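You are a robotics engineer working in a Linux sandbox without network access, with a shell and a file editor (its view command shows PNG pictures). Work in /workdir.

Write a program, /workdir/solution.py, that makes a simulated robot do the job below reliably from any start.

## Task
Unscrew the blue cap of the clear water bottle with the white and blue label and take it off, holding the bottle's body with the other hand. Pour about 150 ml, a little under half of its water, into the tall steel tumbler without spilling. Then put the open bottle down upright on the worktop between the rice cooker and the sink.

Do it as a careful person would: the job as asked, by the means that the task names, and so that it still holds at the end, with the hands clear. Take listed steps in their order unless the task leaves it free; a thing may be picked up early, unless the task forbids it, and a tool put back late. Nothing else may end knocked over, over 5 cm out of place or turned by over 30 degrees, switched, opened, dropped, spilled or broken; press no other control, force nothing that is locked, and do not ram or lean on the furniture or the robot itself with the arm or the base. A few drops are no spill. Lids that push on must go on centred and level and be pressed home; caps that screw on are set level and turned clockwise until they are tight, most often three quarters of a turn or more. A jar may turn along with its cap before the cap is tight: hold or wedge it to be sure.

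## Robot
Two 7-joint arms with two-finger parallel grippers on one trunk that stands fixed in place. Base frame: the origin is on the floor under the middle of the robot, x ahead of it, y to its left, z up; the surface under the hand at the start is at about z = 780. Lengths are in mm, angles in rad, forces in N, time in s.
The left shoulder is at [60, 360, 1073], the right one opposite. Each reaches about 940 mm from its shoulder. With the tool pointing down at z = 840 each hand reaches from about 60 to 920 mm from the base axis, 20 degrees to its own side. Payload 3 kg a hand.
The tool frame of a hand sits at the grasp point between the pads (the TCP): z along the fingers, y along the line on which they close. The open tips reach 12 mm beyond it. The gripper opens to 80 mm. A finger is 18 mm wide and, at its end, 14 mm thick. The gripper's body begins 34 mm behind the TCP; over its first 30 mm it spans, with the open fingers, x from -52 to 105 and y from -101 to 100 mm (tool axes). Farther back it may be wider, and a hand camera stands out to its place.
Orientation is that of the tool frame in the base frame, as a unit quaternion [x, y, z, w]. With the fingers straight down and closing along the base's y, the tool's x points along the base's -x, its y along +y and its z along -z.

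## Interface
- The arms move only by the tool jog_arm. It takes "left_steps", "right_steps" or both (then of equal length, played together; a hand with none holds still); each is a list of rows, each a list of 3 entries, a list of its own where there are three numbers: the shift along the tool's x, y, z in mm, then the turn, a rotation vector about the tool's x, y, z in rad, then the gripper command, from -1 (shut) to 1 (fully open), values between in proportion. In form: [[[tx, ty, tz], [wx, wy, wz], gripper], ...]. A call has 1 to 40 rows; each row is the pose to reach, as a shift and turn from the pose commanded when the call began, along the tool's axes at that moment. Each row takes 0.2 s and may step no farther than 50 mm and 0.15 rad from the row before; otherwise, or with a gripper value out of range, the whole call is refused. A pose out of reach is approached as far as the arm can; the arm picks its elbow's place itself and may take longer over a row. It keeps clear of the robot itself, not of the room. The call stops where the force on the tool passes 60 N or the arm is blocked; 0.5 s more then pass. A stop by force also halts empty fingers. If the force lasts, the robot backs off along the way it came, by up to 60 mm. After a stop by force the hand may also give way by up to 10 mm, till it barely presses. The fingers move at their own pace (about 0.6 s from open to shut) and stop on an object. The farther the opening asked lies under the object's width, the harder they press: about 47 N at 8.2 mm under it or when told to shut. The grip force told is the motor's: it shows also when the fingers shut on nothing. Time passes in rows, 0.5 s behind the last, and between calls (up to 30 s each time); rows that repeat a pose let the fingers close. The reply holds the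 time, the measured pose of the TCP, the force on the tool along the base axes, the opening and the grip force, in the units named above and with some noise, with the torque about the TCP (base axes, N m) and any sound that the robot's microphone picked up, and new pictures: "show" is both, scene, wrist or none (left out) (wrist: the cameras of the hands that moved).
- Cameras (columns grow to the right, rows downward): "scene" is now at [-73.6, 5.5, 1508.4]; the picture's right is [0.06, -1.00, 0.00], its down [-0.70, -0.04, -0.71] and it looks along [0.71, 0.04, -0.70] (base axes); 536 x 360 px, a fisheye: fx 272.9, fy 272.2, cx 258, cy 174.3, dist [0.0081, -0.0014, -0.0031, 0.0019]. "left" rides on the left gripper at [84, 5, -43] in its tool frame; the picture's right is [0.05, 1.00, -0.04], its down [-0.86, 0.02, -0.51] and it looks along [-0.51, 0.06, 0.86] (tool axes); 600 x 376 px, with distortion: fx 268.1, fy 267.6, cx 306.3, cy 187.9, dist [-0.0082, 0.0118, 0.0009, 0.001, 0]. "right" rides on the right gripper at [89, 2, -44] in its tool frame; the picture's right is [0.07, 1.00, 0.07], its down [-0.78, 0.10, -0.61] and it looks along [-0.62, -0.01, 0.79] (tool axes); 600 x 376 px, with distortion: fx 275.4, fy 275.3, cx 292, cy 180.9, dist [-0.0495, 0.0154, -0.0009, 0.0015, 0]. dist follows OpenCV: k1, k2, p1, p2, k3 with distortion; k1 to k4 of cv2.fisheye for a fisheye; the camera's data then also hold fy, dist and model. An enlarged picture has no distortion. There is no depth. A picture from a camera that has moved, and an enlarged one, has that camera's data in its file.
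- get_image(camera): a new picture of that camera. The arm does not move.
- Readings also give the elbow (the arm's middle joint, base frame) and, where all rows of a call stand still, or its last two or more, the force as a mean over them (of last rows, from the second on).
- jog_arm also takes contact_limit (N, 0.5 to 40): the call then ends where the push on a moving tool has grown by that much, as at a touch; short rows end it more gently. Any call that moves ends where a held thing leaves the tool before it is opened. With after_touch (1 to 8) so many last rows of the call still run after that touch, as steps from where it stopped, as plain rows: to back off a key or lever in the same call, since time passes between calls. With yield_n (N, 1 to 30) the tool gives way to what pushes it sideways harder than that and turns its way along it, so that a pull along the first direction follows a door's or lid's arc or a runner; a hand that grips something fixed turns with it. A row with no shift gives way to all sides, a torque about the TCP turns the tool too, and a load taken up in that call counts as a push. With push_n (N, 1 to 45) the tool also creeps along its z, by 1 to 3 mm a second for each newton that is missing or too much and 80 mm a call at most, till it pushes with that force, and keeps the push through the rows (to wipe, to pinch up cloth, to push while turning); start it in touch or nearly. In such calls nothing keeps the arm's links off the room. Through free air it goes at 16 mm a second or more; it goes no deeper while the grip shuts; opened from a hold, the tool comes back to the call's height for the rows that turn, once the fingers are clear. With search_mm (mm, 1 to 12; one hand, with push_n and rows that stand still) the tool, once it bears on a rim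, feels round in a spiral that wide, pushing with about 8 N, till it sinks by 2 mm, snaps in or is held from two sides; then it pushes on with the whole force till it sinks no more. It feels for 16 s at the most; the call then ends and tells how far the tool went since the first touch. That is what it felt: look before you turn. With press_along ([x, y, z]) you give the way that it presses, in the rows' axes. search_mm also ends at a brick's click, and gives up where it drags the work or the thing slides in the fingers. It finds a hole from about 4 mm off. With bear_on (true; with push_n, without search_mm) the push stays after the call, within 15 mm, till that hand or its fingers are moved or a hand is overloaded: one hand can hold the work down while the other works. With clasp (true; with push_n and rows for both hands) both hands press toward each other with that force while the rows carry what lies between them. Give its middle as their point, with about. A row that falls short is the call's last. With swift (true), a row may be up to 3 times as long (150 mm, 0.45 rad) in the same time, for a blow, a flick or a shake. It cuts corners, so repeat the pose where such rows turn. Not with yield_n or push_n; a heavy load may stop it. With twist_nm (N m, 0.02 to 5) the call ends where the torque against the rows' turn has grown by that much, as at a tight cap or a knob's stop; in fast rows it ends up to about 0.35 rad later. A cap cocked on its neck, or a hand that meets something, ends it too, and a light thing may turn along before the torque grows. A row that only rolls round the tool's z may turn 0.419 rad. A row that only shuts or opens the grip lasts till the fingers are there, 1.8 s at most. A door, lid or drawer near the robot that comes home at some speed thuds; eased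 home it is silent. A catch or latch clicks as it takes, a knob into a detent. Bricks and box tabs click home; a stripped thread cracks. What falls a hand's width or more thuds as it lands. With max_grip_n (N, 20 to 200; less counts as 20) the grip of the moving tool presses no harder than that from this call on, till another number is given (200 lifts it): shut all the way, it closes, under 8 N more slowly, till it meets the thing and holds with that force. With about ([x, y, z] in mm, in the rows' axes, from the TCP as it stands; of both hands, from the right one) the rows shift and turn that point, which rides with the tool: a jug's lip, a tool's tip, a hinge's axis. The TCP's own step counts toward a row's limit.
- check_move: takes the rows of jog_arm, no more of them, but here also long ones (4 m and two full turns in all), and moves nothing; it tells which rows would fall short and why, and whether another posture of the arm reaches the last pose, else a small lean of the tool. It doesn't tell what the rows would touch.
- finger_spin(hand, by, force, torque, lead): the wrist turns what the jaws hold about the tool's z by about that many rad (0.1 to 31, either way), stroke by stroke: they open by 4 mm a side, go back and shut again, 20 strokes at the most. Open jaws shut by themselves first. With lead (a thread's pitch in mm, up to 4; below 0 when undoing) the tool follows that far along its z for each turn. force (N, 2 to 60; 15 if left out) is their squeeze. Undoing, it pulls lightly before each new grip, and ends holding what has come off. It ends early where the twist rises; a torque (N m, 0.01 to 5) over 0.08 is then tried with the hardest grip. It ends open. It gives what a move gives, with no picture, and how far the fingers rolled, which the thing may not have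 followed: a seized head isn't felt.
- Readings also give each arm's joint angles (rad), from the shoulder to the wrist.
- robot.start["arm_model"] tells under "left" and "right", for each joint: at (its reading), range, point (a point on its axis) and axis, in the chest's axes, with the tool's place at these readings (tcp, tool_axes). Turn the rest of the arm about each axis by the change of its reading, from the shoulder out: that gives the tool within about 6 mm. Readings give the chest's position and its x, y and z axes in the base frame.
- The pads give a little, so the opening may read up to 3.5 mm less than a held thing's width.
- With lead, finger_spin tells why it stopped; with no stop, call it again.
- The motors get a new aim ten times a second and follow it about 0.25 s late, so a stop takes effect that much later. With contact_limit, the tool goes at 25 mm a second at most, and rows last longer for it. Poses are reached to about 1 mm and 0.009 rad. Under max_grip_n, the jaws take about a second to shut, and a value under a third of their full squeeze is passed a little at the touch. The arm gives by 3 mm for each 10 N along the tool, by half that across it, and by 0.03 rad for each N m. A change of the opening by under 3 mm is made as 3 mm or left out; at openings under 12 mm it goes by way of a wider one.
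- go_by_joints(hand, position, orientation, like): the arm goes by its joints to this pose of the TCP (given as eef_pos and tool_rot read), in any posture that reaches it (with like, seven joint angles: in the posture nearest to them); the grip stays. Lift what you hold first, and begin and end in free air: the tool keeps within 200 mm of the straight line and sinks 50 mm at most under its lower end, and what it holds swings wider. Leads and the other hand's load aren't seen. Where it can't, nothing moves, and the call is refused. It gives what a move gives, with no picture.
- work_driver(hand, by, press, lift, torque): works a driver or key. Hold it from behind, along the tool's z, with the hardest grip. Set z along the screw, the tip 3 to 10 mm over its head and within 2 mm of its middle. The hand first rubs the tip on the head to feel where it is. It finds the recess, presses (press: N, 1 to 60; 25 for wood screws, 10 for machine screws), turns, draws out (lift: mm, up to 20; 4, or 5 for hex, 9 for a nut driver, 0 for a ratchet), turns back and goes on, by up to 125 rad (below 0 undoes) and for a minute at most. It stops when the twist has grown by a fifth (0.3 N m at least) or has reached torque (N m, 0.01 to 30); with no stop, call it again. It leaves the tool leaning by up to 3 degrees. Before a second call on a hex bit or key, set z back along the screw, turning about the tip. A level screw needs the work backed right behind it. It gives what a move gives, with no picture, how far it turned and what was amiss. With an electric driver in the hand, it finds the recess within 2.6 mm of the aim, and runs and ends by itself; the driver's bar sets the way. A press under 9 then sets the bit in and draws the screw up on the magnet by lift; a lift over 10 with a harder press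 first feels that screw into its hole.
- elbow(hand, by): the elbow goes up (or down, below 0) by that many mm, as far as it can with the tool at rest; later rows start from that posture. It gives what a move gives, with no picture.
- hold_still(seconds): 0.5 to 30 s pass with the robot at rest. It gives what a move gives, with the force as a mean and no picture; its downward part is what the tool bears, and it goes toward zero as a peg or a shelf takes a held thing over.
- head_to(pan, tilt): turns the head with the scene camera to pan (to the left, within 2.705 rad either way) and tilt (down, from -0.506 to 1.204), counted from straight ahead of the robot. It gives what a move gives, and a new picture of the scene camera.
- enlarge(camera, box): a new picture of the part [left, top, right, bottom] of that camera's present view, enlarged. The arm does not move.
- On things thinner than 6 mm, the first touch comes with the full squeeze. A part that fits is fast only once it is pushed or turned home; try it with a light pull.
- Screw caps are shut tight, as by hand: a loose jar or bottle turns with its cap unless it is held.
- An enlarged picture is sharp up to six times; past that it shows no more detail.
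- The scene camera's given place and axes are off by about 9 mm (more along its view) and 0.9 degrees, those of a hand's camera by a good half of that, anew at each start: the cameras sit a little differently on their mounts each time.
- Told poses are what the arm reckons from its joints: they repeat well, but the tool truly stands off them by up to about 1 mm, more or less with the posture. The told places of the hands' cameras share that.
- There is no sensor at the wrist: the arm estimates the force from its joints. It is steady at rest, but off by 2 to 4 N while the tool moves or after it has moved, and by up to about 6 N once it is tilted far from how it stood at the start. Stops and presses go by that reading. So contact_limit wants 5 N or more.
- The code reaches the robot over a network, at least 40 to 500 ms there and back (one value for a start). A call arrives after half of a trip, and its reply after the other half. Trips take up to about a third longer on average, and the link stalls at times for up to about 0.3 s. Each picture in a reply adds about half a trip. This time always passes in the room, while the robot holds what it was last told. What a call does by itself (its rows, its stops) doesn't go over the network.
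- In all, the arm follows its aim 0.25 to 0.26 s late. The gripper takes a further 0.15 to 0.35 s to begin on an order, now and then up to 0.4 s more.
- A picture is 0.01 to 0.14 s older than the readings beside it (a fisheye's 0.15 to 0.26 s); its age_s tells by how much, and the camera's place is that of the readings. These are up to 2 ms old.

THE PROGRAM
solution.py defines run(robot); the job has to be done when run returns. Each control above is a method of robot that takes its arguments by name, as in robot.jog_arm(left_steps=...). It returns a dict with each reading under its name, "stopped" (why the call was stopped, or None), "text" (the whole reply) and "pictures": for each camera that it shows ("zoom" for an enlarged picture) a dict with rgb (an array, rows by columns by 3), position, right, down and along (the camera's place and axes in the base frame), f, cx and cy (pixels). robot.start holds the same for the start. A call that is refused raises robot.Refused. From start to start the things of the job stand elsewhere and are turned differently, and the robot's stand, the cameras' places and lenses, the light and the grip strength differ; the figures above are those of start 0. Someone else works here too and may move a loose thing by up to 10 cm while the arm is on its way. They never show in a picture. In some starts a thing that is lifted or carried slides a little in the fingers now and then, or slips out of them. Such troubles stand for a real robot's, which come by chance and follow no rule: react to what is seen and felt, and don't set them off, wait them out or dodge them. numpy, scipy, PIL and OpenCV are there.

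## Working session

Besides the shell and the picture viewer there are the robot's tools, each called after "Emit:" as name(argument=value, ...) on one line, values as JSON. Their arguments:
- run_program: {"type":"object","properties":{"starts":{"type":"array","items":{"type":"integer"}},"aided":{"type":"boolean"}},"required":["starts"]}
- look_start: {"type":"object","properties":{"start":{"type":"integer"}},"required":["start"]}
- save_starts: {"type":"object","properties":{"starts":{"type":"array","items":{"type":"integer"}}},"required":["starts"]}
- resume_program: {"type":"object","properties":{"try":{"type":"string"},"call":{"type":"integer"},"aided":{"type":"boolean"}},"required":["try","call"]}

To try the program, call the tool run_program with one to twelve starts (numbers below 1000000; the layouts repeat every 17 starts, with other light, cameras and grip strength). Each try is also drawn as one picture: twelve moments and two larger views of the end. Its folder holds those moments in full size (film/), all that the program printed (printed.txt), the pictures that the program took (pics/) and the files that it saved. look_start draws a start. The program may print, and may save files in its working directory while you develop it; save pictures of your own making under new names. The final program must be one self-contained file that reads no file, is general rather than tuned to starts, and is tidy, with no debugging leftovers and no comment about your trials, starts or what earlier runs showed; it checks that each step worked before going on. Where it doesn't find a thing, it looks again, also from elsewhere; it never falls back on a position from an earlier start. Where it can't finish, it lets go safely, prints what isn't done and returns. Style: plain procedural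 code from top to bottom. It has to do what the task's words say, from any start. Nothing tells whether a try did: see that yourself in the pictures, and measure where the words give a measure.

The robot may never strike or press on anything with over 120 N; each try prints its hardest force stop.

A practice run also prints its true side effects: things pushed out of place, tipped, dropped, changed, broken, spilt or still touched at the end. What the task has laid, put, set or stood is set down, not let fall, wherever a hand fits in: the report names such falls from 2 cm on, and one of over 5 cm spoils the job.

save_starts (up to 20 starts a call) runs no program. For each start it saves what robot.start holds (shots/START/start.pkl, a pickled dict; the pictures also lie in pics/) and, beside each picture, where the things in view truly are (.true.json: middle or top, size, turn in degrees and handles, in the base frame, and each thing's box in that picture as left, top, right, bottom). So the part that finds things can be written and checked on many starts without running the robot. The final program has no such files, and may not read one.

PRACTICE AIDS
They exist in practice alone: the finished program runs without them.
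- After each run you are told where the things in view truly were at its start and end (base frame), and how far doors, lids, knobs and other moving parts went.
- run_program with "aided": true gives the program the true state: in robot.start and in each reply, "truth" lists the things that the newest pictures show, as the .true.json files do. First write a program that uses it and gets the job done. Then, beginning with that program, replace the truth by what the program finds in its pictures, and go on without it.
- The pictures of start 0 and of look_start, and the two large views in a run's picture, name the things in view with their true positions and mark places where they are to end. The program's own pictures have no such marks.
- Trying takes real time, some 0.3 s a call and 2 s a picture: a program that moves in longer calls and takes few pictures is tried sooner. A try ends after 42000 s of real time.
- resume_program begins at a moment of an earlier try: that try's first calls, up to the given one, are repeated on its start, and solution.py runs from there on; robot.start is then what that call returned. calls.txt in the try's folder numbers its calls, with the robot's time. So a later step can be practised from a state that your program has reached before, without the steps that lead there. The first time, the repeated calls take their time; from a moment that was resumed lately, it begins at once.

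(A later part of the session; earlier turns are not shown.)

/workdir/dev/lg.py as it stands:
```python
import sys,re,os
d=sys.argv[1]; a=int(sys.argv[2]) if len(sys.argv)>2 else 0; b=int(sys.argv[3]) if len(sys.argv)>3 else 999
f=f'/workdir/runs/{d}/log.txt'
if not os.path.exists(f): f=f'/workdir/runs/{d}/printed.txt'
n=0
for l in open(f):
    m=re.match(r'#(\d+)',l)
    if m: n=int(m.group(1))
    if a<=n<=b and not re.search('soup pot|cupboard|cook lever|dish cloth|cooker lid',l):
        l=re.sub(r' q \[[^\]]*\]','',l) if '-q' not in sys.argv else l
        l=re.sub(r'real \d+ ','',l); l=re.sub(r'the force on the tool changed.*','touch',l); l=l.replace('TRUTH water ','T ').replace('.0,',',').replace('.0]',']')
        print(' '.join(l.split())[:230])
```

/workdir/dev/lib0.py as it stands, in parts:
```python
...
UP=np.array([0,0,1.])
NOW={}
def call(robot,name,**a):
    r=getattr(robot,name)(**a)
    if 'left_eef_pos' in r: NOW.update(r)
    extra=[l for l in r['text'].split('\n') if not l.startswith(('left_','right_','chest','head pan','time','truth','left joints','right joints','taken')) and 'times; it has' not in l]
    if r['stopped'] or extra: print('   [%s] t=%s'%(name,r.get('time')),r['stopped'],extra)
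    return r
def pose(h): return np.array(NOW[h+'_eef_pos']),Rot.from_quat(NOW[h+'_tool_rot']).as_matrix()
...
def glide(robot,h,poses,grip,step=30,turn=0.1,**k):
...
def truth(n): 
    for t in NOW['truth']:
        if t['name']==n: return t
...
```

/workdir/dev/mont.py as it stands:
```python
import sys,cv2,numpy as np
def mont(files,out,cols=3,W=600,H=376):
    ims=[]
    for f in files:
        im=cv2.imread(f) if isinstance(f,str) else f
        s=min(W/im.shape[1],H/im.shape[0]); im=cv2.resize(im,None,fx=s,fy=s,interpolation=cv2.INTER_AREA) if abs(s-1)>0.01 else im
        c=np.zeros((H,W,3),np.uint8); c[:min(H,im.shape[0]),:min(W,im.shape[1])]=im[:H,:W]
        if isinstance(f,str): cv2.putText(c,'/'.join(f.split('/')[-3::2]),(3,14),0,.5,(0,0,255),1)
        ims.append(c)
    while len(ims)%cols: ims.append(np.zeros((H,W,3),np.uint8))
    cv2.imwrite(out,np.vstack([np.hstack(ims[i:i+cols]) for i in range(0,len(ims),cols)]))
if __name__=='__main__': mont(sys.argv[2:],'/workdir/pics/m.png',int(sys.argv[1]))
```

```bash
cd /workdir && python3 dev/lg.py 015_start120 40 200 | cut -c1-160; ls runs/015_start120/pics | wc -l; mkdir -p keep/r015; for s in 115 118 120; do cp -r runs/015_start$s keep/r015/; done; python3 dev/mont.py 2 keep/cling/071_zoom.png keep/cling/075_zoom.png keep/cling/078_zoom.png keep/cling/080_zoom.png
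```

```text
#42 jog_arm left rows 6 t=31.6 [504.5, 387.3, 973.9] F [6.9, -2.4, 2.1] w 80.0 0.1
look left cap guess [-6. -6. -0.] fit [-0.2 0.8 -1. ]
-> err [-0.4 -0.1 -0.2] sd [0.6 0.6 0.8]
#45 jog_arm left rows 4 t=34.0 [508.5, 395.8, 853.8] F [6.3, -1.9, 2.4] w 80.0 0.0
look right cap guess [ 2. -6. -0.] fit None
look right cap not seen
#48 jog_arm left rows 5 t=36.5 [528.8, 464.6, 854.3] F [5.4, -3.2, 1.4] w 80.0 0.1
water_line [-1.6 -4.2 98.1] 0.002 [ 0.1 0.5 131.9] 0.047
#50 jog_arm left rows 2 t=39.3 [528.8, 464.7, 854.3] F [5.1, -3.2, 1.3] w 58.9 27.0
water_line [ -1.8 12. 108.8] -0.0 [ 0.4 1.4 131. ] 0.039
held [-80.5 -0. 3.2] squint [ 0. -0.1 1.5] level 131.0 ml 364
choose bring the bottle nearer [ 1. 200. 0.45] ease 0.47 best 0.50
#52 jog_arm left rows 19 t=44.5 [600.6, 262.6, 883.6] F [7.2, -1.9, -1.5] w 58.9 27.5
T bottle [604, 263, 908] tilt 0 yaw 18.0
T bottle cap [604, 263, 1007] tilt 0 yaw 18.0
#53 hold_still left rows 0 t=46.2 [600.6, 262.7, 883.8] F [7.3, -2, -1.4] w 58.9 26.7
T bottle cap [603, 263, 1007] tilt 0 yaw 18.0
water_line [ 14. 8.7 112.7] 0.0 [ -0.5 -0.2 131.2] 0.045
gauge [-80.3 -0.2 2.7] seat [0. 0. 0.1] level 131.0 poured 0
#55 jog_arm left rows 3 t=48.2 [593.1, 253.4, 870.7] F [7, -2.2, -0.9] w 58.9 26.8
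T bottle [594, 251, 895] tilt 9 yaw 18.0
T bottle cap [583, 240, 993] tilt 9 yaw 18.0
#56 jog_arm left rows 12 t=50.6 [593.7, 253.3, 856.2] F [6.3, -0.7, -0.3] w 58.9 27.0 ["stopped in row 8 (left hand): touch
T bottle [595, 251, 880] tilt 9 yaw 17.0
T bottle cap [584, 240, 979] tilt 9 yaw 17.0
#57 jog_arm right rows 6 t=54.1 [574.8, 229.6, 1060.7] F [-0.1, -0.4, -2.2] w 80.0 0.1
T bottle cap [584, 239, 979] tilt 9 yaw 17.0
look right cap guess [-1. 2. 0.] fit [ 0.1 -0.7 -1.6]
-> err [-0.4 -1. -0.4] sd [1.8 2.1 1.7]
#60 jog_arm right rows 6 t=56.9 [575, 229.9, 1061.3] F [0.6, -0.8, -0.7] w 80.0 0.1
T bottle [594, 251, 880] tilt 9 yaw 17.0
look right cap guess [ 2. -3. -0.] fit [-2.1 -0.9 0.8]
-> err [-0.8 -0.6 -0.4] sd [0.8 0.8 1.6]
#63 jog_arm right rows 5 t=59.8 [583.2, 238.1, 985.5] F [-1, -0.2, -0.5] w 52.1 0.1
#64 finger_spin right rows 0 t=83.7 [582.2, 237.5, 994.8] F [-0.3, -0.3, -1.8] w 31.9 27.2 ['the left forearm leant on something, up to 5 N', 'fingers rolled: -
T bottle [594, 251, 881] tilt 9 yaw 18.0
T bottle cap [583, 238, 987] tilt 9 yaw 34.0
#65 jog_arm right rows 6 t=85.7 [574.6, 228.5, 1069.1] F [0.4, 0.4, -1.1] w 31.9 26.8
T bottle cap [575, 229, 1061] tilt 9 yaw 34.0
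#66 jog_arm right rows 10 t=88.4 [574.9, 228.9, 1069.2] F [0.2, -1.1, -2.1] w 31.9 27.2
T bottle cap [576, 230, 1061] tilt 7 yaw -158.0
choose set the cap down [0.71 0. 0. ] ease -1.00 best -1.00
choose watch [ 0.4 250. ] ease 0.50 best 0.50
#67 jog_arm right rows 8 t=90.9 [451.7, -4.6, 1179] F [0.8, -0.5, -2] w 31.9 27.2
T bottle cap [453, 0, 1173] tilt 33 yaw -150.0
look right tumbler guess [-2. -3. 0.] fit [ 2.9 10.9 -1.4]
-> err [0.5 1.3 0. ] sd [1.5 2.3 1. ]
choose pour [1.2 1.25] ease 0.40 best 0.42
#70 jog_arm left rows 24 t=97.4 [474.4, 616.7, 1064.5] F [5, -2.2, -2] w 58.9 26.5
T bottle [473, 620, 1088] tilt 0 yaw 111.0
#71 hold_still left rows 0 t=99.1 [475, 617, 1063.9] F [5.5, -1.7, -2.9] w 58.9 27.0
T bottle [474, 620, 1088] tilt 0 yaw 110.0
water_line [-11.7 -13.3 110. ] 0.006 [ -0.1 0.2 131. ] 0.044
gauge [-80.3 0.3 2.9] seat [ 0. 0. -0.2] level 131.0 poured 0
look left tumbler not seen
look right tumbler not seen
look scene tumbler guess [ 126. -133. 0.] fit None
look scene tumbler not seen
look left tumbler not seen
look right tumbler not seen
#79 head_to left rows 0 t=103.7 [475, 617, 1063.9] F [5.5, -1.8, -2.9] w 58.9 27.0
look scene tumbler not seen
#81 head_to left rows 0 t=106.5 [475, 617, 1063.9] F [5.5, -1.7, -2.9] w 58.9 26.7
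look scene tumbler not seen
#83 head_to left rows 0 t=108.8 [475, 617, 1063.9] F [5.5, -1.7, -2.9] w 58.9 26.9
look scene tumbler not seen
Letting go: the tumbler was not found.
choose set the cap down [-0.17 0.2 0. ] ease 0.39 best 0.47
#85 jog_arm right rows 14 t=113.2 [613, 250, 805.9] F [-0.1, -0.2, -2.1] w 31.9 27.9
T bottle cap [614, 251, 798] tilt 10 yaw -176.0
#86 jog_arm right rows 12 t=115.6 [614.6, 249.8, 792.6] F [-1.7, -0.2, 0.1] w 31.9 26.7 ["stopped in row 8 (right hand): touch
T bottle cap [616, 251, 785] tilt 10 yaw -176.0
#87 jog_arm right rows 2 t=116.9 [614.7, 249.8, 792.5] F [-1.5, -0.3, 0] w 51.8 0.0
T bottle cap [617, 253, 782] tilt 0 yaw -177.0
#88 jog_arm right rows 1 t=117.9 [614.7, 249.8, 796.3] F [-0.7, 0.4, 0.5] w 51.8 0.1
#89 jog_arm right rows 2 t=119.6 [614.8, 249.9, 796.3] F [-0.8, 0.5, 0.8] w 79.7 0.1
#90 jog_arm right rows 3 t=121.0 [609.3, 244.5, 836] F [-1.4, -0.2, -1] w 79.7 0.1
cap_at_pads [-0.01 -0.01 -0.01 -0.02 -0.01 -0.01 -0.01 -0.01 -0.01 -0.01 -0.01 -0.02 -0.01 -0.01 -0.01 -0.01 -0.01 -0.01 -0.01 -0.01 -0.01 -0.01 -0.01 -0. -0.01
#92 jog_arm right rows 4 t=123.1 [593, 224, 969.6] F [-0.1, -1.3, -1.2] w 79.7 0.0
look right tumbler not seen
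choose stand the bottle down [190. 0.5 1.2] ease 0.50 best 0.50
#94 jog_arm left rows 13 t=126.8 [349.9, 723.1, 898.7] F [6.3, -2.3, -2.6] w 58.9 26.8
T bottle [349, 726, 923] tilt 0 yaw 123.0
#95 hold_still left rows 0 t=128.6 [349.8, 723.4, 898.7] F [6.3, -2.4, -3.9] w 58.9 26.4
T bottle [348, 726, 923] tilt 0 yaw 123.0
water_line [ 14.1 -14.1 97.7] -0.0 [ -0.3 0.2 131.1] 0.046
gauge [-80.3 0.3 2.6] seat [ 0. 0. -0.2] level 131.0 poured 0
#97 jog_arm left rows 3 t=130.8 [349.5, 723, 868.4] F [5.1, -0.2, -1.3] w 58.9 26.6
T bottle [348, 726, 892] tilt 0 yaw 123.0
#98 jog_arm left rows 12 t=133.2 [349.3, 723.2, 854.5] F [4.8, -0.2, -2.1] w 58.9 27.0 ["stopped in row 8 (left hand): touch
T bottle [348, 726, 878] tilt 0 yaw 123.0
#99 jog_arm left rows 15 t=138.3 [349.3, 723.3, 854.7] F [5.4, -1, 2.6] w 80.0 0.1
#100 jog_arm left rows 6 t=140.3 [387.3, 658.7, 854.6] F [5.4, -1.2, 1.1] w 80.0 0.0
#101 jog_arm left rows 5 t=142.2 [416.5, 609.3, 1033.5] F [5.7, -0.7, 1.6] w 80.0 0.1
look left ring guess [-2. 2. 0.] fit [-0.4 0.3 0.2]
-> err [-0.4 0.3 0.2] sd [1.4 1.8 1.4]
choose watch [ 0.4 110. ] ease 0.50 best 0.50
#104 jog_arm right rows 8 t=145.4 [469.8, 170.2, 1178.5] F [-0.3, -1.6, -1.4] w 79.7 0.2
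look left ring guess [-0. 0. 0.] fit [-0.5 0.5 0.1]
-> err [-0.4 0.4 0.2] sd [1.1 1.5 1.2]
look right ring not seen
look right tumbler not seen
look left tumbler not seen
choose grip the bottle [0.] ease 0.50 best 0.50
#110 jog_arm left rows 8 t=149.8 [390.3, 653.1, 974.6] F [5.9, 0.5, 0.5] w 80.0 0.2
look left ring guess [-0. 0. 0.] fit [-0.9 0.5 -0.1]
-> err [-0.6 0.4 0.1] sd [0.9 1.3 1. ]
#113 jog_arm left rows 4 t=152.1 [385.3, 661.9, 853.5] F [6.4, -0.9, 2] w 80.0 0.0
look right ring not seen
#115 jog_arm left rows 5 t=154.3 [349.2, 724.5, 854.5] F [5.3, -2.1, 2.5] w 80.0 0.0
water_line [ 5.1 -12.1 99.8] 0.0 [ 0.1 -0.1 131.8] 0.052
#117 jog_arm left rows 2 t=157.0 [349.2, 724.3, 854.6] F [4.7, -1.7, 3] w 58.9 27.2
T bottle [348, 727, 878] tilt 0 yaw 123.0
water_line [ 14.3 -12.5 97. ] 0.0 [ -0.2 0.7 130.8] 0.044
held [-80.5 -0. 2.7] squint [ 0. -0.3 0.7] level 130.8 ml 364
choose watch [ 0.4 110. ] ease 0.50 best 0.50
#119 jog_arm right rows 4 t=159.2 [558.1, 88, 1179.3] F [0.9, -0.9, -0.9] w 79.7 0.1
look right tumbler guess [ 0. -5. 0.] fit [ 1.2 9.3 -1.6]
-> err [ 0.6 1.7 -0. ] sd [1.4 2.2 0.9]
choose pour [1.05 1.25] ease 0.42 best 0.50
#122 jog_arm left rows 12 t=163.2 [447.4, 640.3, 1064.9] F [4.7, -2.7, -2] w 58.9 26.9
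T bottle [447, 643, 1089] tilt 0 yaw 102.0
#123 hold_still left rows 0 t=164.9 [447.5, 640.1, 1064] F [5.1, -2.6, -1.9] w 58.9 27.5
T bottle [447, 643, 1088] tilt 0 yaw 102.0
water_line [ -5.5 -12. 98. ] 0.001 [ 0.2 0.3 131. ] 0.043
gauge [-80.3 -0.3 3. ] seat [0. 0. 0.2] level 130.8 poured 1
look left tumbler not seen
look right tumbler guess [-1. -4. -0.] fit [ 1.1 7.2 -1.1]
-> err [ 0.7 2. -0.1] sd [1.4 2.2 0.9]
#128 jog_arm left rows 10 t=169.5 [464.7, 735.4, 1005.4] F [3.1, -2.6, -3.5] w 58.9 26.7
T bottle [480, 747, 1020] tilt 50 yaw 107.0
look right tumbler guess [ 5. -4. -0.] fit [ 4. 29.4 -6.7]
-> err [ 1. 3. -0.3] sd [1.4 2.1 0.9]
tilts [71.1, 73.1, 75.1, 76.6, 78, 78.5, 79, 79.5, 80, 80.5, 81, 81.5, 82, 82.5, 83, 83.5, 84, 84.5, 85, 85.5, 86, 86.5, 87, 87.5, 88, 88.5, 89, 89.5, 89.5, 89.
#131 jog_arm left rows 5 t=172.3 [485, 747.3, 970.3] F [4.1, -1.3, -3.5] w 58.9 26.9
T bottle [503, 760, 979] tilt 68 yaw 113.0
#132 jog_arm left rows 39 t=180.9 [482.7, 745.6, 973.2] F [2.7, -0.5, -2] w 58.9 26.6
T bottle [501, 758, 982] tilt 67 yaw 112.0
#133 jog_arm left rows 14 t=184.4 [448.7, 641.6, 1063.9] F [5.3, -1.9, 0.7] w 58.9 26.4
T bottle [448, 644, 1088] tilt 0 yaw 102.0
#134 hold_still left rows 0 t=186.2 [448.6, 641.9, 1063.9] F [5.4, -1.9, 0.8] w 58.9 27.3
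T bottle [448, 645, 1088] tilt 0 yaw 102.0
water_line [ 0.4 2. 117.9] 0.234 [ 0.7 0.3 119.3] 0.038
depth 40.0 0.191 0.071
gauge [-82.4 -0.5 4.8] seat [0. 0. 0.4] level 80.0 poured 144
look right tumbler guess [-1. -5. -0.] fit [ 1.5 11.6 -2.3]
-> err [ 1.1 3.3 -0.4] sd [1.4 2.1 0.9]
choose stand the bottle down [190. 0.5 1.2] ease 0.50 best 0.50
#138 jog_arm left rows 12 t=191.0 [350, 720.8, 900.3] F [5.2, -1.2, -0.5] w 58.9 26.5
T bottle [349, 723, 924] tilt 0 yaw 123.0
#139 hold_still left rows 0 t=192.8 [350.2, 720.9, 900.7] F [4.2, -1.4, -1] w 58.9 26.4
water_line [ 0.5 0.3 119.8] 0.23 [ 1.2 -1.1 121.2] 0.039
depth 40.25 0.2 0.054
gauge [-82.5 -0.8 4.8] seat [0. 0. 0.6] level 79.8 poured 145
#141 jog_arm left rows 3 t=194.8 [350.7, 721.3, 870.6] F [4.2, -0.5, -0.5] w 58.9 26.8
T bottle [349, 724, 895] tilt 1 yaw 123.0
#142 jog_arm left rows 12 t=197.2 [350.6, 721.6, 854.6] F [4.8, -1.9, 2.1] w 58.9 26.9 ["stopped in row 8 (left hand): touch
T bottle [349, 724, 878] tilt 1 yaw 123.0
#143 jog_arm left rows 15 t=202.2 [350.8, 721.7, 854.6] F [4.6, -2, 2.6] w 80.0 0.0
T bottle [351, 724, 878] tilt 0 yaw 123.0
#144 jog_arm left rows 6 t=204.1 [388, 656.8, 855] F [4.8, -2.2, 1.1] w 80.0 0.0
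#145 jog_arm left rows 5 t=205.9 [417, 609.1, 1033] F [4.1, -0.6, 0.6] w 80.0 0.2
look left ring guess [-1. 2. -0.] fit [-0.4 0.1 0.3]
-> err [-0.8 0.7 -0.2] sd [1.3 1.8 1.4]
Done: poured about 145 ml.
184
```

View /workdir/pics/m.png

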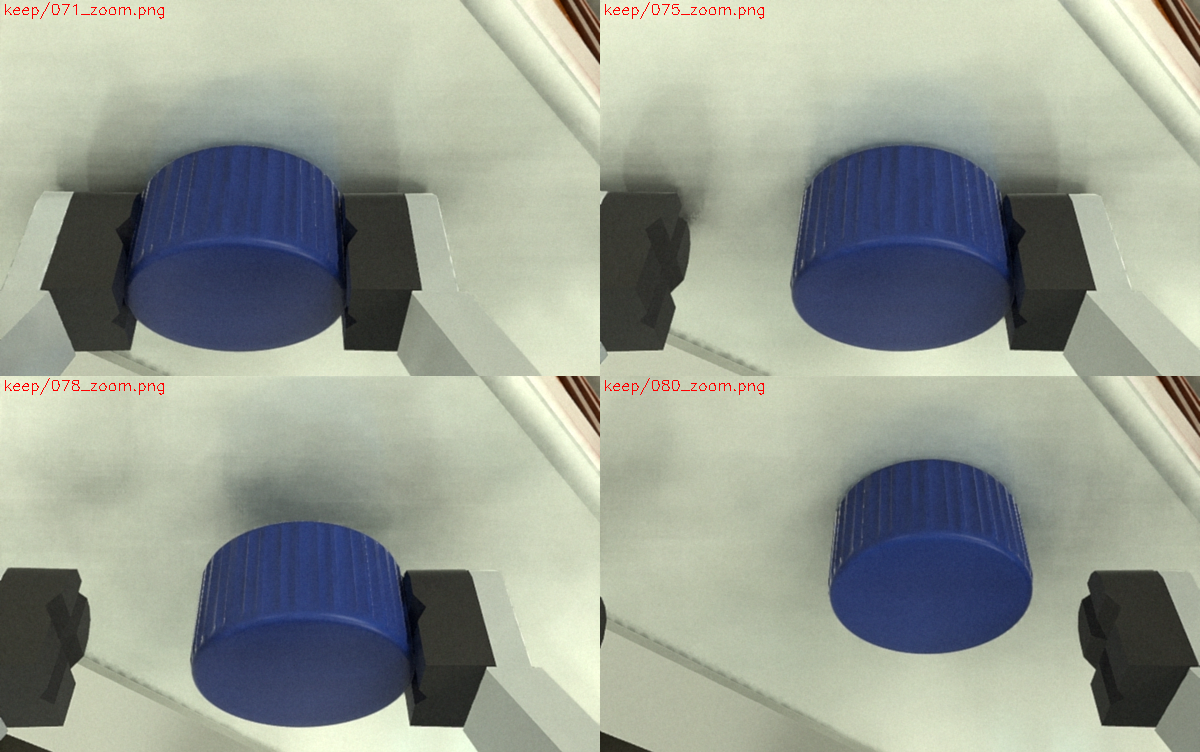

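```bash
cd /workdir && sed -n 1,60p dev/lib0.py; grep -n "" runs/015_start118/calls.txt | sed -n 52,64p; for s in 111 112 113 114 115 116 117 118 119 120 121 122; do echo == $s; python3 dev/lg.py 015_start$s | grep -A3 finger_spin | grep -E "finger_spin|cap" | cut -c1-250; done
```

```text
import numpy as np, cv2
from scipy.spatial.transform import Rotation as Rot
np.set_printoptions(precision=2,suppress=True,linewidth=200)
UP=np.array([0,0,1.])
NOW={}
def call(robot,name,**a):
    r=getattr(robot,name)(**a)
    if 'left_eef_pos' in r: NOW.update(r)
    extra=[l for l in r['text'].split('\n') if not l.startswith(('left_','right_','chest','head pan','time','truth','left joints','right joints','taken')) and 'times; it has' not in l]
    if r['stopped'] or extra: print('   [%s] t=%s'%(name,r.get('time')),r['stopped'],extra)
    return r
def pose(h): return np.array(NOW[h+'_eef_pos']),Rot.from_quat(NOW[h+'_tool_rot']).as_matrix()
def rows_for(h,poses,grip):
    p0,R0=pose(h)
    return [[(R0.T@(p-p0)).tolist(),Rot.from_matrix(R0.T@R).as_rotvec().tolist(),grip] for p,R in poses]
def glide(robot,h,poses,grip,step=30,turn=0.1,**k):
    p0,R0=pose(h); out=[]
    for p,R in poses:
        w=Rot.from_matrix(R@R0.T).as_rotvec()
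        n=int(np.ceil(max(np.linalg.norm(p-p0)/step,np.linalg.norm(w)/turn,1e-6)))
        out+=[(p0+(p-p0)*s,Rot.from_rotvec(w*s).as_matrix()@R0) for s in np.arange(1,n+1)/n]
        p0,R0=p,R
    for i in range(0,len(out),38):
        r=call(robot,'jog_arm',**{h+'_steps':rows_for(h,out[i:i+38],grip)},**k)
        if r['stopped']: break
    p,R=pose(h)
    print(h,'at',p,'err',p-poses[-1][0],'%.3f'%Rot.from_matrix(R@poses[-1][1].T).magnitude(),'q',NOW[h+'_joint angles'],'F',NOW[h+'_contact_force'],'w',NOW[h+'_grip_width'],NOW[h+'_gripper_force'])
    return r
def side(psi):
    z=np.array([np.cos(psi),np.sin(psi),0]); return np.stack([UP,np.cross(z,UP),z],1)
def down(psi):
    x=-np.array([np.cos(psi),np.sin(psi),0]); return np.stack([x,np.cross(-UP,x),-UP],1)
def quat(R): return Rot.from_matrix(R).as_quat().tolist()
def project(p,X):
    d=np.asarray(X,float)-p['position']; x,y,z=d@p['right'],d@p['down'],d@p['along']
    k=p.get('dist'); fy=p.get('fy',p['f'])
    if p.get('model')=='fisheye':
        r=np.hypot(x,y)+1e-9; th=np.arctan2(r,z); t2=th*th
        s=th*(1+t2*(k[0]+t2*(k[1]+t2*(k[2]+t2*k[3]))))/r
        a,b=x*s,y*s
    else:
        z=np.maximum(z,1e-3); a,b=x/z,y/z
        if k is not None:
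            r2=np.minimum(a*a+b*b,4); g=1+r2*(k[0]+r2*(k[1]+r2*k[4]))
            a,b=a*g+2*k[2]*a*b+k[3]*(r2+2*a*a), b*g+k[2]*(r2+2*b*b)+2*k[3]*a*b
    return np.stack([p['cx']+p['f']*a,p['cy']+fy*b],-1)
MOUNT={}
def cam_now(robot,c):
    if c=='scene': return MOUNT['scene']
    m=MOUNT[c]; p,R=pose(c); out=dict(m)
    out['position']=p+R@m['position']
    for k in ('right','down','along'): out[k]=R@m[k]
    return out
def init(robot,start=None):
    s=start or robot.start
    NOW.update(s)
    MOUNT['scene']=s['pictures']['scene']
    for c in ('left','right'):
        m=dict(s['pictures'][c]); p,R=pose(c)
        m['position']=R.T@(m['position']-p)
52:52 28.2 s get_image
53:53 28.4 s enlarge
54:54 30.0 s jog_arm
55:55 54.8 s finger_spin
56:56 56.6 s jog_arm
57:57 59.2 s jog_arm
58:58 62.3 s jog_arm
59:59 64.5 s jog_arm
60:60 65.9 s jog_arm
61:61 66.7 s jog_arm
62:62 68.2 s jog_arm
63:63 69.4 s jog_arm
64:64 69.5 s get_image
== 111
#57 finger_spin right rows 0 t=54.0 [701.8, 19, 999.5] F [0, -1.5, 0.6] w 31.9 22.9 ['fingers rolled: -7.679', 'strokes: 3', 'stopped: it has come off its thread and is still held']
T bottle cap [703, 19, 993] tilt 1 yaw 71.0
T bottle cap [703, 20, 1069] tilt 1 yaw 71.0
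== 112
#57 finger_spin right rows 0 t=61.5 [662.9, -36, 993.9] F [0.8, -0.3, 1.8] w 31.6 21.7 ['fingers rolled: -7.679', 'strokes: 3', 'stopped: it has come off its thread and is still held']
T bottle cap [663, -36, 987] tilt 0 yaw -123.0
== 113
#56 finger_spin right rows 0 t=58.7 [644.9, 48.7, 998.1] F [0.4, -0.4, 0.2] w 31.9 26.8 ['fingers rolled: -7.679', 'strokes: 3', 'stopped: it has come off its thread and is still held']
T bottle cap [645, 49, 991] tilt 1 yaw 53.0
T bottle cap [645, 49, 1066] tilt 1 yaw 53.0
== 114
#56 finger_spin right rows 0 t=70.2 [707.9, 42.3, 1006.7] F [0.1, 0.6, 1] w 31.5 26.4 ['fingers rolled: -7.505', 'strokes: 3', 'stopped: it has come off its thread and is still held']
T bottle cap [708, 42, 998] tilt 1 yaw 76.0
T bottle cap [708, 43, 1072] tilt 1 yaw 76.0
== 115
#57 finger_spin right rows 0 t=68.0 [704.6, -71.7, 998.2] F [-0.6, -0.5, -0.2] w 31.5 21.3 ['fingers rolled: -7.679', 'strokes: 3', 'stopped: it has come off its thread and is still held']
T bottle cap [705, -72, 990] tilt 0 yaw -102.0
T bottle cap [704, -72, 1066] tilt 0 yaw -102.0
== 116
#58 finger_spin right rows 0 t=40.7 [625.2, 10.5, 992.9] F [-0.7, 0.2, -1.4] w 31.7 22.8 ['fingers rolled: -4.712', 'strokes: 2', 'stopped: it has come off its thread and is still held']
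T bottle cap [625, 10, 986] tilt 0 yaw 172.0
T bottle cap [625, 10, 1062] tilt 0 yaw 172.0
== 117
#55 finger_spin right rows 0 t=63.4 [735.6, -72, 995.1] F [-1.7, 1, 1.9] w 32.0 22.2 ['fingers rolled: -7.679', 'strokes: 3', 'stopped: it has come off its thread and is still held']
T bottle cap [735, -72, 986] tilt 0 yaw 92.0
T bottle cap [735, -72, 1061] tilt 0 yaw 92.0
== 118
#55 finger_spin right rows 0 t=54.8 [692.7, -85.1, 996.9] F [-1.1, 0.7, 0.1] w 31.4 24.9 ['fingers rolled: -7.679', 'strokes: 3', 'stopped: it has come off its thread and is still held']
T bottle cap [693, -85, 989] tilt 0 yaw -77.0
== 119
#61 finger_spin left rows 0 t=75.9 [644.7, -98.9, 1000] F [0, 1.2, -0.7] w 31.6 24.6 ['fingers rolled: -7.156', 'strokes: 3', 'stopped: it has come off its thread and is still held']
T bottle cap [645, -99, 994] tilt 0 yaw -116.0
== 120
#64 finger_spin right rows 0 t=83.7 [582.2, 237.5, 994.8] F [-0.3, -0.3, -1.8] w 31.9 27.2 ['the left forearm leant on something, up to 5 N', 'fingers rolled: -6.615', 'strokes: 3', 'stopped: it has come off its thread and is stil
T bottle cap [583, 238, 987] tilt 9 yaw 34.0
== 121
#62 finger_spin left rows 0 t=75.0 [613, -178.7, 1004] F [0.2, 0.7, -1.9] w 31.5 25.2 ['fingers rolled: -5.934', 'strokes: 3', 'stopped: it has come off its thread and is still held']
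T bottle cap [613, -179, 999] tilt 2 yaw 64.0
== 122
#57 finger_spin right rows 0 t=70.0 [768.7, -90.4, 990.2] F [-0.2, 0.8, -0.9] w 31.9 21.1 ['fingers rolled: -7.505', 'strokes: 3', 'stopped: it has come off its thread and is still held']
T bottle cap [768, -90, 983] tilt 1 yaw 103.0
```

```bash
cd /workdir && (sed -n '1,/^def gocam/p' dev/lib0.py | head -n -1; cat <<'EOF'
def run(robot):
    NOW.update(robot.start); h='right'
    G=[-1]
    def st(tag,n=2,**k):
        r=call(robot,'jog_arm',right_steps=[[[0,0,0],[0,0,0],G[0]]]*n,**k)
        return tell(tag)
    def tell(tag):
        t=truth('water bottle cap'); p,R=pose(h); rel=R.T@(np.array(t['centre'])-p)
        print(tag,NOW['time'],p,NOW[h+'_contact_force'],NOW[h+'_grip_width'],NOW[h+'_gripper_force'],t['centre'],'rel',rel.round(1),t['tilt'],t['yaw'])
        return abs(abs(rel[1])+16-NOW[h+'_grip_width']/2)<3
    st('shut',show='wrist'); p0,R0=pose(h)
    G[0]=0.3; c=st('open')
    call(robot,'enlarge',camera=h,box=[150,190,450,376])
    def test(tag):
        G[0]=0.65; c=st(tag); G[0]=0.3; st('  back'); return c
    if c:
        glide(robot,h,[(p0-3*UP,R0)],G[0],step=1); tell('pressed'); glide(robot,h,[(p0,R0)],G[0]); c=test('after press')
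    if c:
        Ry=lambda a:R0@Rot.from_rotvec([0,a,0]).as_matrix()
        glide(robot,h,[(p0-1*UP,Ry(.2))],G[0]); tell('twisted'); glide(robot,h,[(p0-1*UP,Ry(-.2))],G[0]); tell('twisted');  glide(robot,h,[(p0,R0)],G[0]); c=test('after twist')
    if c: return
    rng=np.random.default_rng(0)
    for k in range(40):
        t=truth('water bottle cap'); c=np.array(t['centre']); dz=[8,6,11,13][k%4]
        R=R0@Rot.from_rotvec([0,0,rng.uniform(-.4,.4)]).as_matrix()
        G[0]=0.3; glide(robot,h,[(c+dz*UP+R[:,0]*rng.uniform(-1,1),R)],G[0])
        G[0]=-1; st('  shut',max_grip_n=25)
        G[0]=0.3; c=st('  open')
        print('CYCLE',k,dz,'CLING' if c else '')
        if c:
            p,R=pose(h); glide(robot,h,[(p-(dz-5)*UP,R)],G[0],step=2); tell('pressed'); glide(robot,h,[(p,R)],G[0]); print('STILL' if test('after press') else 'FREED')
EOF
) > solution.py
```

```text
(no output)
```

Emit:
resume_program(try="015_start118", call=59, aided=true)

```text
start 118: the program crashed; ended at 231 s after 97 calls; force stops 0; side effects: water/cap on the floor; water is still touched; picture: runs/016_start118/film.png
truly, at the start (base frame, mm): water bottle middle [693.0, -85.0, 880.0], turned -155.0 degrees; steel tumbler middle [972.0, 137.0, 871.0], turned 13.0 degrees; back worktop top [740.0, 214.0, 776.0], turned -92.0 degrees; water bottle cap middle [693.0, -85.0, 979.0], turned -155.0 degrees
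truly, at the end (base frame, mm): water bottle middle [692.0, -85.0, 880.0], turned -156.0 degrees; steel tumbler middle [972.0, 137.0, 871.0], turned 13.0 degrees; back worktop top [740.0, 214.0, 776.0], turned -92.0 degrees; dish cloth middle [580.0, -552.0, 771.0], its own corners [[520.0, -423.0, 729.0], [520.0, -681.0, 729.0], [671.0, -680.0, 779.0], [668.0, -419.0, 779.0]], 80% lying open
truly, parts that move: sink cupboard right door turns from 0 (shut) to 100 (open) degrees: 0 at the start, 0 to 0 on the way, 0 at the end
2.2 0.1 [564.0, -333.0, 792.0] rel [2.7 0.3 8.3] 90 -110.0
CYCLE 20 8 
right at [ 564.7 -332.3  797.7] err [ 0.59  0.4  -0.3 ] 0.005 q [-0.122, 0.407, 0.154, 2.365, -0.162, 0.37, -1.047] F [-0.7, 0.7, 1.4] w 52.2 0.0
  shut 207.8 [ 564.6 -332.2  797.8] [-0.7, 0.7, 1.3] 6.3 41.5 [558.0, -330.0, 794.0] rel [0.2 7.  3.8] 102 -108.0
  open 209.6 [ 564.7 -332.4  797.7] [0.1, 0.7, 0.9] 52.2 0.2 [556.0, -309.0, 792.0] rel [-19.   16.3   5.7] 90 -108.0
CYCLE 21 6 
right at [ 555.6 -310.2  802.8] err [-0.25 -0.43 -0.2 ] 0.005 q [-0.119, 0.384, 0.192, 2.388, -0.197, 0.382, -1.136] F [-0.5, 0.7, 0.6] w 52.2 0.1
  shut 213.5 [ 555.6 -310.7  802.8] [0.3, 0.5, 1.0] 15.9 24.4 [556.0, -311.0, 793.0] rel [ 0.3 -0.5  9.8] 90 -101.0
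  open 214.9 [ 555.6 -310.6  802.8] [0.2, 0.4, 1.2] 52.2 0.1 [556.0, -311.0, 792.0] rel [ 0.4 -0.5 10.8] 90 -101.0
CYCLE 22 11 
right at [ 555.5 -310.5  805.1] err [-0.49  0.75  0.1 ] 0.004 q [-0.154, 0.38, 0.223, 2.388, -0.216, 0.391, -1.257] F [-0.2, 0.6, 0.8] w 52.2 0.1
  shut 218.8 [ 556.3 -310.1  805.3] [-0.7, -0.1, 0.6] 15.5 21.9 [556.0, -312.0, 792.0] rel [ 1.9  0.1 13.3] 90 -94.0
  open 220.2 [ 556.3 -310.1  805.3] [-0.7, -0.1, 0.6] 51.4 0.0 [556.0, -311.0, 792.0] rel [ 0.9  0.2 13.3] 90 -95.0
CYCLE 23 13 
right at [ 555.9 -312.1  800. ] err [-0.14 -0.44  0.  ] 0.005 q [-0.178, 0.396, 0.237, 2.389, -0.248, 0.368, -1.351] F [1.3, -0.1, 1.7] w 51.4 0.1
  shut 224.2 [ 555.9 -312.2  800.3] [0.9, -0.2, 1.5] 15.5 23.7 [556.0, -312.0, 793.0] rel [-0.2 -0.   7.3] 89 -89.0
  open 225.6 [ 555.9 -312.2  799.9] [-0.1, 0.5, 2.1] 51.8 0.1 [556.0, -313.0, 792.0] rel [0.8 0.  7.9] 90 -87.0
CYCLE 24 8 
right at [ 555.9 -312.9  797.6] err [-0.35 -0.36 -0.4 ] 0.001 q [-0.058, 0.393, 0.133, 2.388, -0.136, 0.363, -0.869] F [-0.8, 0.3, 0.7] w 51.8 0.1
   [jog_arm] t=230.7 None ['heard: thud, thud']
Traceback (most recent call last):
  File "solution.py", line 100, in run
    G[0]=-1; st('  shut',max_grip_n=25)
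             ~~^^^^^^^^^^^^^^^^^^^^^^^^
  File "solution.py", line 79, in st
    return tell(tag)
  File "solution.py", line 81, in tell
    t=truth('water bottle cap'); p,R=pose(h); rel=R.T@(np.array(t['centre'])-p)
                                                                ~^^^^^^^^^^
TypeError: 'NoneType' object is not subscriptable
```

```bash
cd /workdir; grep -v "^right at" runs/016_start118/printed.txt | cut -c1-170 | head -90; ls runs/016_start118/pics
```

```text
shut 65.5 [ 595.2 -309.   791.9] [0.0, 0.6, 1.3] 31.4 24.9 [595.0, -309.0, 784.0] rel [0.1 0.2 7.9] 1 125.0
open 66.9 [ 595.2 -309.   791.9] [0.0, 0.5, 0.9] 51.4 0.1 [605.0, -311.0, 785.0] rel [ -0.7 -10.    6.9] 3 125.0
pressed 68.2 [ 596.2 -309.   791.8] [-0.2, -0.1, 6.2] 51.4 0.5 [605.0, -311.0, 786.0] rel [-0.5 -9.   5.9] 6 125.0
after press 70.8 [ 594.8 -308.7  791.7] [0.0, 0.3, 1.4] 65.5 0.0 [611.0, -313.0, 784.0] rel [ -0.4 -16.7   7.8] 1 125.0
  back 72.4 [ 594.9 -308.8  791.9] [0.5, 0.4, 1.6] 53.6 0.0 [606.0, -312.0, 784.0] rel [  0.  -11.5   8. ] 0 125.0
twisted 73.4 [ 595.  -308.   789.9] [-1.7, 0.7, 6.2] 53.3 0.1 [604.0, -311.0, 784.0] rel [-0.7 -9.5  5.8] 0 122.0
twisted 74.7 [ 594.6 -310.   789.6] [-2.6, 0.1, 5.2] 53.3 0.1 [604.0, -311.0, 784.0] rel [-0.5 -9.3  5.8] 0 122.0
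after twist 76.9 [ 595.4 -308.7  790.9] [0.5, 0.3, 0.7] 65.5 0.1 [604.0, -311.0, 784.0] rel [-0.1 -8.9  6.9] 0 122.0
  back 78.5 [ 595.4 -308.7  790.9] [0.5, 0.2, 0.6] 53.6 0.0 [604.0, -311.0, 784.0] rel [-0.1 -8.9  6.9] 0 122.0
  shut 81.8 [ 604.4 -310.9  793. ] [-1.5, 0.5, 2.9] 31.4 24.9 [604.0, -311.0, 784.0] rel [0.3 0.3 9. ] 0 122.0
  open 83.2 [ 604.4 -310.8  791.9] [-0.8, 0.7, 1.6] 51.4 0.0 [604.0, -311.0, 784.0] rel [0.4 0.3 7.9] 0 122.0
CYCLE 0 8 
  shut 87.0 [ 603.7 -310.   790.1] [0.0, 0.8, 1.7] 31.8 24.1 [604.0, -311.0, 784.0] rel [ 1.  -0.2  6.1] 0 122.0
  open 88.4 [ 603.7 -310.1  790.1] [-0.1, 0.8, 1.6] 51.8 0.0 [604.0, -311.0, 784.0] rel [ 0.9 -0.2  6.1] 0 122.0
CYCLE 1 6 
  shut 92.5 [ 603.7 -311.7  795.1] [0.0, 0.9, 0.6] 31.8 23.8 [604.0, -311.0, 784.0] rel [-0.7  0.2 11.1] 0 123.0
  open 93.9 [ 603.7 -311.7  795. ] [0.9, 0.9, 0.8] 51.8 0.2 [602.0, -310.0, 784.0] rel [-0.5  2.4 11. ] 0 123.0
CYCLE 2 11 
  shut 97.3 [ 601.5 -310.4  797.4] [0.5, 0.2, 1.9] 31.4 21.5 [602.0, -310.0, 784.0] rel [-0.5 -0.4 13.4] 0 123.0
  open 98.7 [ 601.5 -310.4  797.4] [0.5, 0.1, 1.9] 51.4 0.0 [602.0, -310.0, 784.0] rel [-0.5 -0.4 13.4] 0 123.0
CYCLE 3 13 
  shut 101.7 [ 601.6 -310.5  791.9] [0.2, 1.2, 0.4] 31.4 21.1 [602.0, -310.0, 784.0] rel [-0.6 -0.2  7.9] 0 123.0
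  open 102.8 [ 601.6 -310.5  791.9] [0.2, 1.2, 0.4] 51.4 0.1 [611.0, -313.0, 785.0] rel [-0.6 -9.7  7. ] 2 123.0
CYCLE 4 8 CLING
pressed 103.8 [ 603.5 -311.1  791.3] [-1.0, -0.8, 7.3] 51.8 1.0 [612.0, -313.0, 786.0] rel [-0.9 -8.6  5.4] 9 122.0
after press 106.2 [ 601.1 -310.   792. ] [-0.3, -0.1, 0.7] 65.5 0.0 [617.0, -315.0, 784.0] rel [ -0.3 -16.6   8. ] 1 122.0
  back 108.0 [ 601.1 -310.   792.1] [-0.4, -0.2, 0.7] 53.6 0.0 [612.0, -313.0, 784.0] rel [ -0.6 -11.3   8.1] 1 122.0
STILL
  shut 112.5 [ 611.7 -312.4  788.3] [-0.6, -0.5, 3.4] 15.5 25.7 [612.0, -311.0, 792.0] rel [-1.4  0.5 -3.7] 90 60.0
  open 113.9 [ 611.8 -312.1  788.2] [1.4, 2.1, 3.7] 51.4 0.0 [601.0, -324.0, 792.0] rel [15.7  3.4 -3.8] 90 -123.0
CYCLE 5 6 
  shut 117.8 [ 601.  -323.3  801.6] [-0.5, 1.2, -0.3] 15.9 26.3 [601.0, -322.0, 793.0] rel [-1.1  0.7  8.6] 92 -114.0
  open 119.4 [ 601.  -323.3  801.7] [-0.4, 1.2, -0.2] 52.2 0.0 [599.0, -324.0, 792.0] rel [1.7 1.3 9.7] 90 -123.0
CYCLE 6 11 
  shut 123.6 [ 599.2 -323.6  805.6] [0.3, 0.1, -0.1] 15.5 21.4 [601.0, -321.0, 792.0] rel [-3.2 -0.4 13.6] 90 -119.0
  open 125.0 [ 599.2 -323.6  805.7] [0.3, 0.1, -0.2] 51.8 0.0 [598.0, -326.0, 792.0] rel [ 2.7  0.1 13.7] 90 -118.0
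CYCLE 7 13 
  shut 129.1 [ 598.4 -326.2  799.4] [-0.4, -0.2, 0.2] 15.5 22.4 [597.0, -327.0, 793.0] rel [1.5 0.8 6.4] 91 -125.0
  open 130.5 [ 598.4 -326.2  799.4] [-0.4, -0.3, 0.3] 52.5 0.0 [575.0, -334.0, 792.0] rel [19.2 15.6  7.3] 90 -138.0
CYCLE 8 8 
  shut 134.5 [ 574.8 -333.4  798.5] [2.1, 0.7, -0.2] 32.2 23.5 [575.0, -334.0, 792.0] rel [ 0.6 -0.3  6.5] 90 -138.0
  open 135.9 [ 574.8 -333.4  798.5] [2.2, 0.5, -0.2] 52.2 0.1 [575.0, -334.0, 792.0] rel [ 0.6 -0.3  6.5] 90 -138.0
CYCLE 9 6 
  shut 139.2 [ 574.7 -333.7  802.8] [-0.1, 1.8, -0.7] 34.0 24.4 [575.0, -334.0, 792.0] rel [ 0.4 -0.2 10.8] 90 -137.0
  open 140.6 [ 574.7 -333.7  802.8] [-0.1, 1.8, -0.9] 52.2 0.0 [574.0, -335.0, 792.0] rel [ 1.3  0.9 10.8] 90 -137.0
CYCLE 10 11 
  shut 145.6 [ 574.4 -334.9  804.7] [-0.9, -0.8, 1.2] 15.5 22.0 [577.0, -329.0, 792.0] rel [-6.3  0.  12.8] 91 -112.0
  open 147.1 [ 574.4 -334.9  804.6] [-0.3, -1.7, 0.5] 51.4 0.0 [571.0, -336.0, 792.0] rel [ 2.5  2.7 12.6] 90 -118.0
CYCLE 11 13 
  shut 150.9 [ 570.8 -336.1  800.1] [-0.3, 1.7, 1.7] 15.5 24.0 [571.0, -335.0, 792.0] rel [-1.1  0.2  8.1] 91 -112.0
  open 152.3 [ 570.9 -336.1  800.1] [-0.4, 1.6, 1.8] 51.8 0.0 [572.0, -332.0, 792.0] rel [-4.2  0.5  8.1] 90 -112.0
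CYCLE 12 8 
  shut 156.7 [ 571.4 -332.3  798.4] [0.3, -0.1, -0.4] 15.5 23.4 [570.0, -334.0, 792.0] rel [2.3 0.  6.4] 90 -130.0
  open 158.1 [ 571.4 -332.4  798.4] [0.3, -0.1, -0.3] 51.4 0.2 [572.0, -331.0, 792.0] rel [-1.4  0.4  6.4] 90 -130.0
CYCLE 13 6 
  shut 162.2 [ 572.  -331.5  802.8] [-1.1, 0.0, 0.2] 16.3 22.9 [571.0, -334.0, 793.0] rel [ 2.8 -0.1  9.8] 89 -113.0
  open 163.6 [ 572.  -331.5  802.8] [-1.2, 0.0, 0.1] 52.2 0.0 [570.0, -334.0, 792.0] rel [ 3.2  0.8 10.8] 90 -112.0
CYCLE 14 11 
  shut 167.6 [ 569.8 -333.8  805.5] [-0.8, 0.4, 3.1] 15.5 22.4 [570.0, -333.0, 792.0] rel [-0.9  0.2 13.5] 91 -115.0
  open 169.2 [ 569.6 -333.8  805.1] [0.2, 0.6, -0.3] 51.4 0.1 [570.0, -333.0, 792.0] rel [-0.9  0.  13.1] 90 -115.0
CYCLE 15 13 
  shut 173.7 [ 570.3 -333.4  799.6] [-0.5, 0.1, 1.5] 15.9 26.2 [570.0, -336.0, 792.0] rel [2.6 0.4 7.6] 91 -90.0
  open 175.1 [ 570.3 -333.4  799.6] [-0.5, 0.0, 1.5] 52.2 0.0 [570.0, -336.0, 792.0] rel [2.6 0.4 7.6] 90 -90.0
CYCLE 16 8 
  shut 179.7 [ 569.8 -335.8  798.2] [0.1, -0.7, 0.8] 15.5 25.6 [569.0, -338.0, 792.0] rel [2.4 0.1 6.2] 89 -110.0
  open 181.1 [ 569.8 -335.9  798.3] [0.1, -0.7, 0.9] 52.5 0.1 [569.0, -338.0, 792.0] rel [2.3 0.2 6.3] 89 -110.0
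CYCLE 17 6 
  shut 185.1 [ 569.  -338.4  802.7] [-0.3, 1.7, -0.4] 15.9 22.3 [569.0, -338.0, 792.0] rel [-0.4  0.1 10.7] 90 -105.0
  open 186.5 [ 569.  -338.4  802.7] [-0.3, 1.7, -0.3] 52.2 0.0 [569.0, -339.0, 792.0] rel [ 0.6 -0.1 10.7] 90 -105.0
CYCLE 18 11 
  shut 190.9 [ 569.4 -338.8  806.3] [-0.3, 0.1, 2.4] 15.5 22.9 [570.0, -336.0, 793.0] rel [-2.5  1.2 13.3] 94 -123.0
  open 192.3 [ 569.4 -338.8  805.3] [0.0, 0.1, 0.4] 51.8 0.0 [565.0, -331.0, 792.0] rel [-3.6  8.2 13.3] 90 -123.0
CYCLE 19 13 CLING
pressed 193.7 [ 569.2 -338.8  797. ] [0.3, -0.7, 1.8] 51.8 0.1 [565.0, -331.0, 792.0] rel [-3.8  8.   5. ] 90 -123.0
after press 195.7 [ 569.1 -338.8  805.7] [-0.3, -0.4, -0.1] 65.9 0.0 [565.0, -331.0, 792.0] rel [-3.8  7.9 13.7] 90 -123.0
  back 197.9 [ 569.1 -338.8  805.8] [-0.3, -0.3, 0.0] 51.4 0.1 [565.0, -331.0, 792.0] rel [-3.8  7.9 13.8] 90 -123.0
FREED
  shut 202.0 [ 565.2 -330.6  800.3] [-0.8, 0.2, 0.0] 15.9 25.5 [564.0, -333.0, 792.0] rel [2.7 0.3 8.3] 91 -110.0
  open 203.4 [ 565.2 -330.6  800.3] [-0.8, 0.2, 0.0] 52.2 0.1 [564.0, -333.0, 792.0] rel [2.7 0.3 8.3] 90 -110.0
CYCLE 20 8 
  shut 207.8 [ 564.6 -332.2  797.8] [-0.7, 0.7, 1.3] 6.3 41.5 [558.0, -330.0, 794.0] rel [0.2 7.  3.8] 102 -108.0
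  open 209.6 [ 564.7 -332.4  797.7] [0.1, 0.7, 0.9] 52.2 0.2 [556.0, -309.0, 792.0] rel [-19.   16.3   5.7] 90 -108.0
CYCLE 21 6 
  shut 213.5 [ 555.6 -310.7  802.8] [0.3, 0.5, 1.0] 15.9 24.4 [556.0, -311.0, 793.0] rel [ 0.3 -0.5  9.8] 90 -101.0
  open 214.9 [ 555.6 -310.6  802.8] [0.2, 0.4, 1.2] 52.2 0.1 [556.0, -311.0, 792.0] rel [ 0.4 -0.5 10.8] 90 -101.0
CYCLE 22 11 
  shut 218.8 [ 556.3 -310.1  805.3] [-0.7, -0.1, 0.6] 15.5 21.9 [556.0, -312.0, 792.0] rel [ 1.9  0.1 13.3] 90 -94.0
  open 220.2 [ 556.3 -310.1  805.3] [-0.7, -0.1, 0.6] 51.4 0.0 [556.0, -311.0, 792.0] rel [ 0.9  0.2 13.3] 90 -95.0
CYCLE 23 13 
  shut 224.2 [ 555.9 -312.2  800.3] [0.9, -0.2, 1.5] 15.5 23.7 [556.0, -312.0, 793.0] rel [-0.2 -0.   7.3] 89 -89.0
067_right.json
067_right.png
069_zoom.json
069_zoom.png
```

```bash
cd /workdir && (sed -n '1,/^def gocam/p' dev/lib0.py | head -n -1; cat <<'EOF'
def run(robot):
    NOW.update(robot.start); h='right'
    G=[-1]
    def st(tag,n=1,**k):
        r=call(robot,'jog_arm',right_steps=[[[0,0,0],[0,0,0],G[0]]]*n,**k)
        return tell(tag)
    def tell(tag):
        t=truth('water bottle cap'); p,R=pose(h); rel=R.T@(np.array(t['centre'])-p)
        print(tag,NOW['time'],p,NOW[h+'_contact_force'],NOW[h+'_grip_width'],NOW[h+'_gripper_force'],t['centre'],'rel',rel.round(1),t['tilt'],'relyaw',round(t['yaw']-np.degrees(np.arctan2(R[1,0],R[0,0]))))
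        return rel,t['tilt']
    st('shut',show='wrist'); p0,R0=pose(h)
    rng=np.random.default_rng(1)
    for k in range(45):
        G[0]=0.3; rel,tilt=st('  open')
        if tilt>30: return
        p,R=pose(h)
        if abs(rel[1])>7:
            print('CLING')
            for j in range(4):
                Ry=lambda a:R@Rot.from_rotvec([0,a,0]).as_matrix()
                glide(robot,h,[(p,R),(p,Ry(.25)),(p,Ry(-.25)),(p,R),(p+12*UP,R)],G[0]); rel,tilt=tell('  rocked')
                if rel[2]>14: print('FREED after',j+1); break
            else: return
        t=truth('water bottle cap'); c=np.array(t['centre']); dz=[8,5,10][k%3]
        R=R0@Rot.from_rotvec([0,0,rng.uniform(-.4,.4)]).as_matrix()
        glide(robot,h,[(c+dz*UP,R)],G[0])
        G[0]=-1; st('CYCLE %d shut'%k,max_grip_n=25)
EOF
) > solution.py
```

```text
(no output)
```

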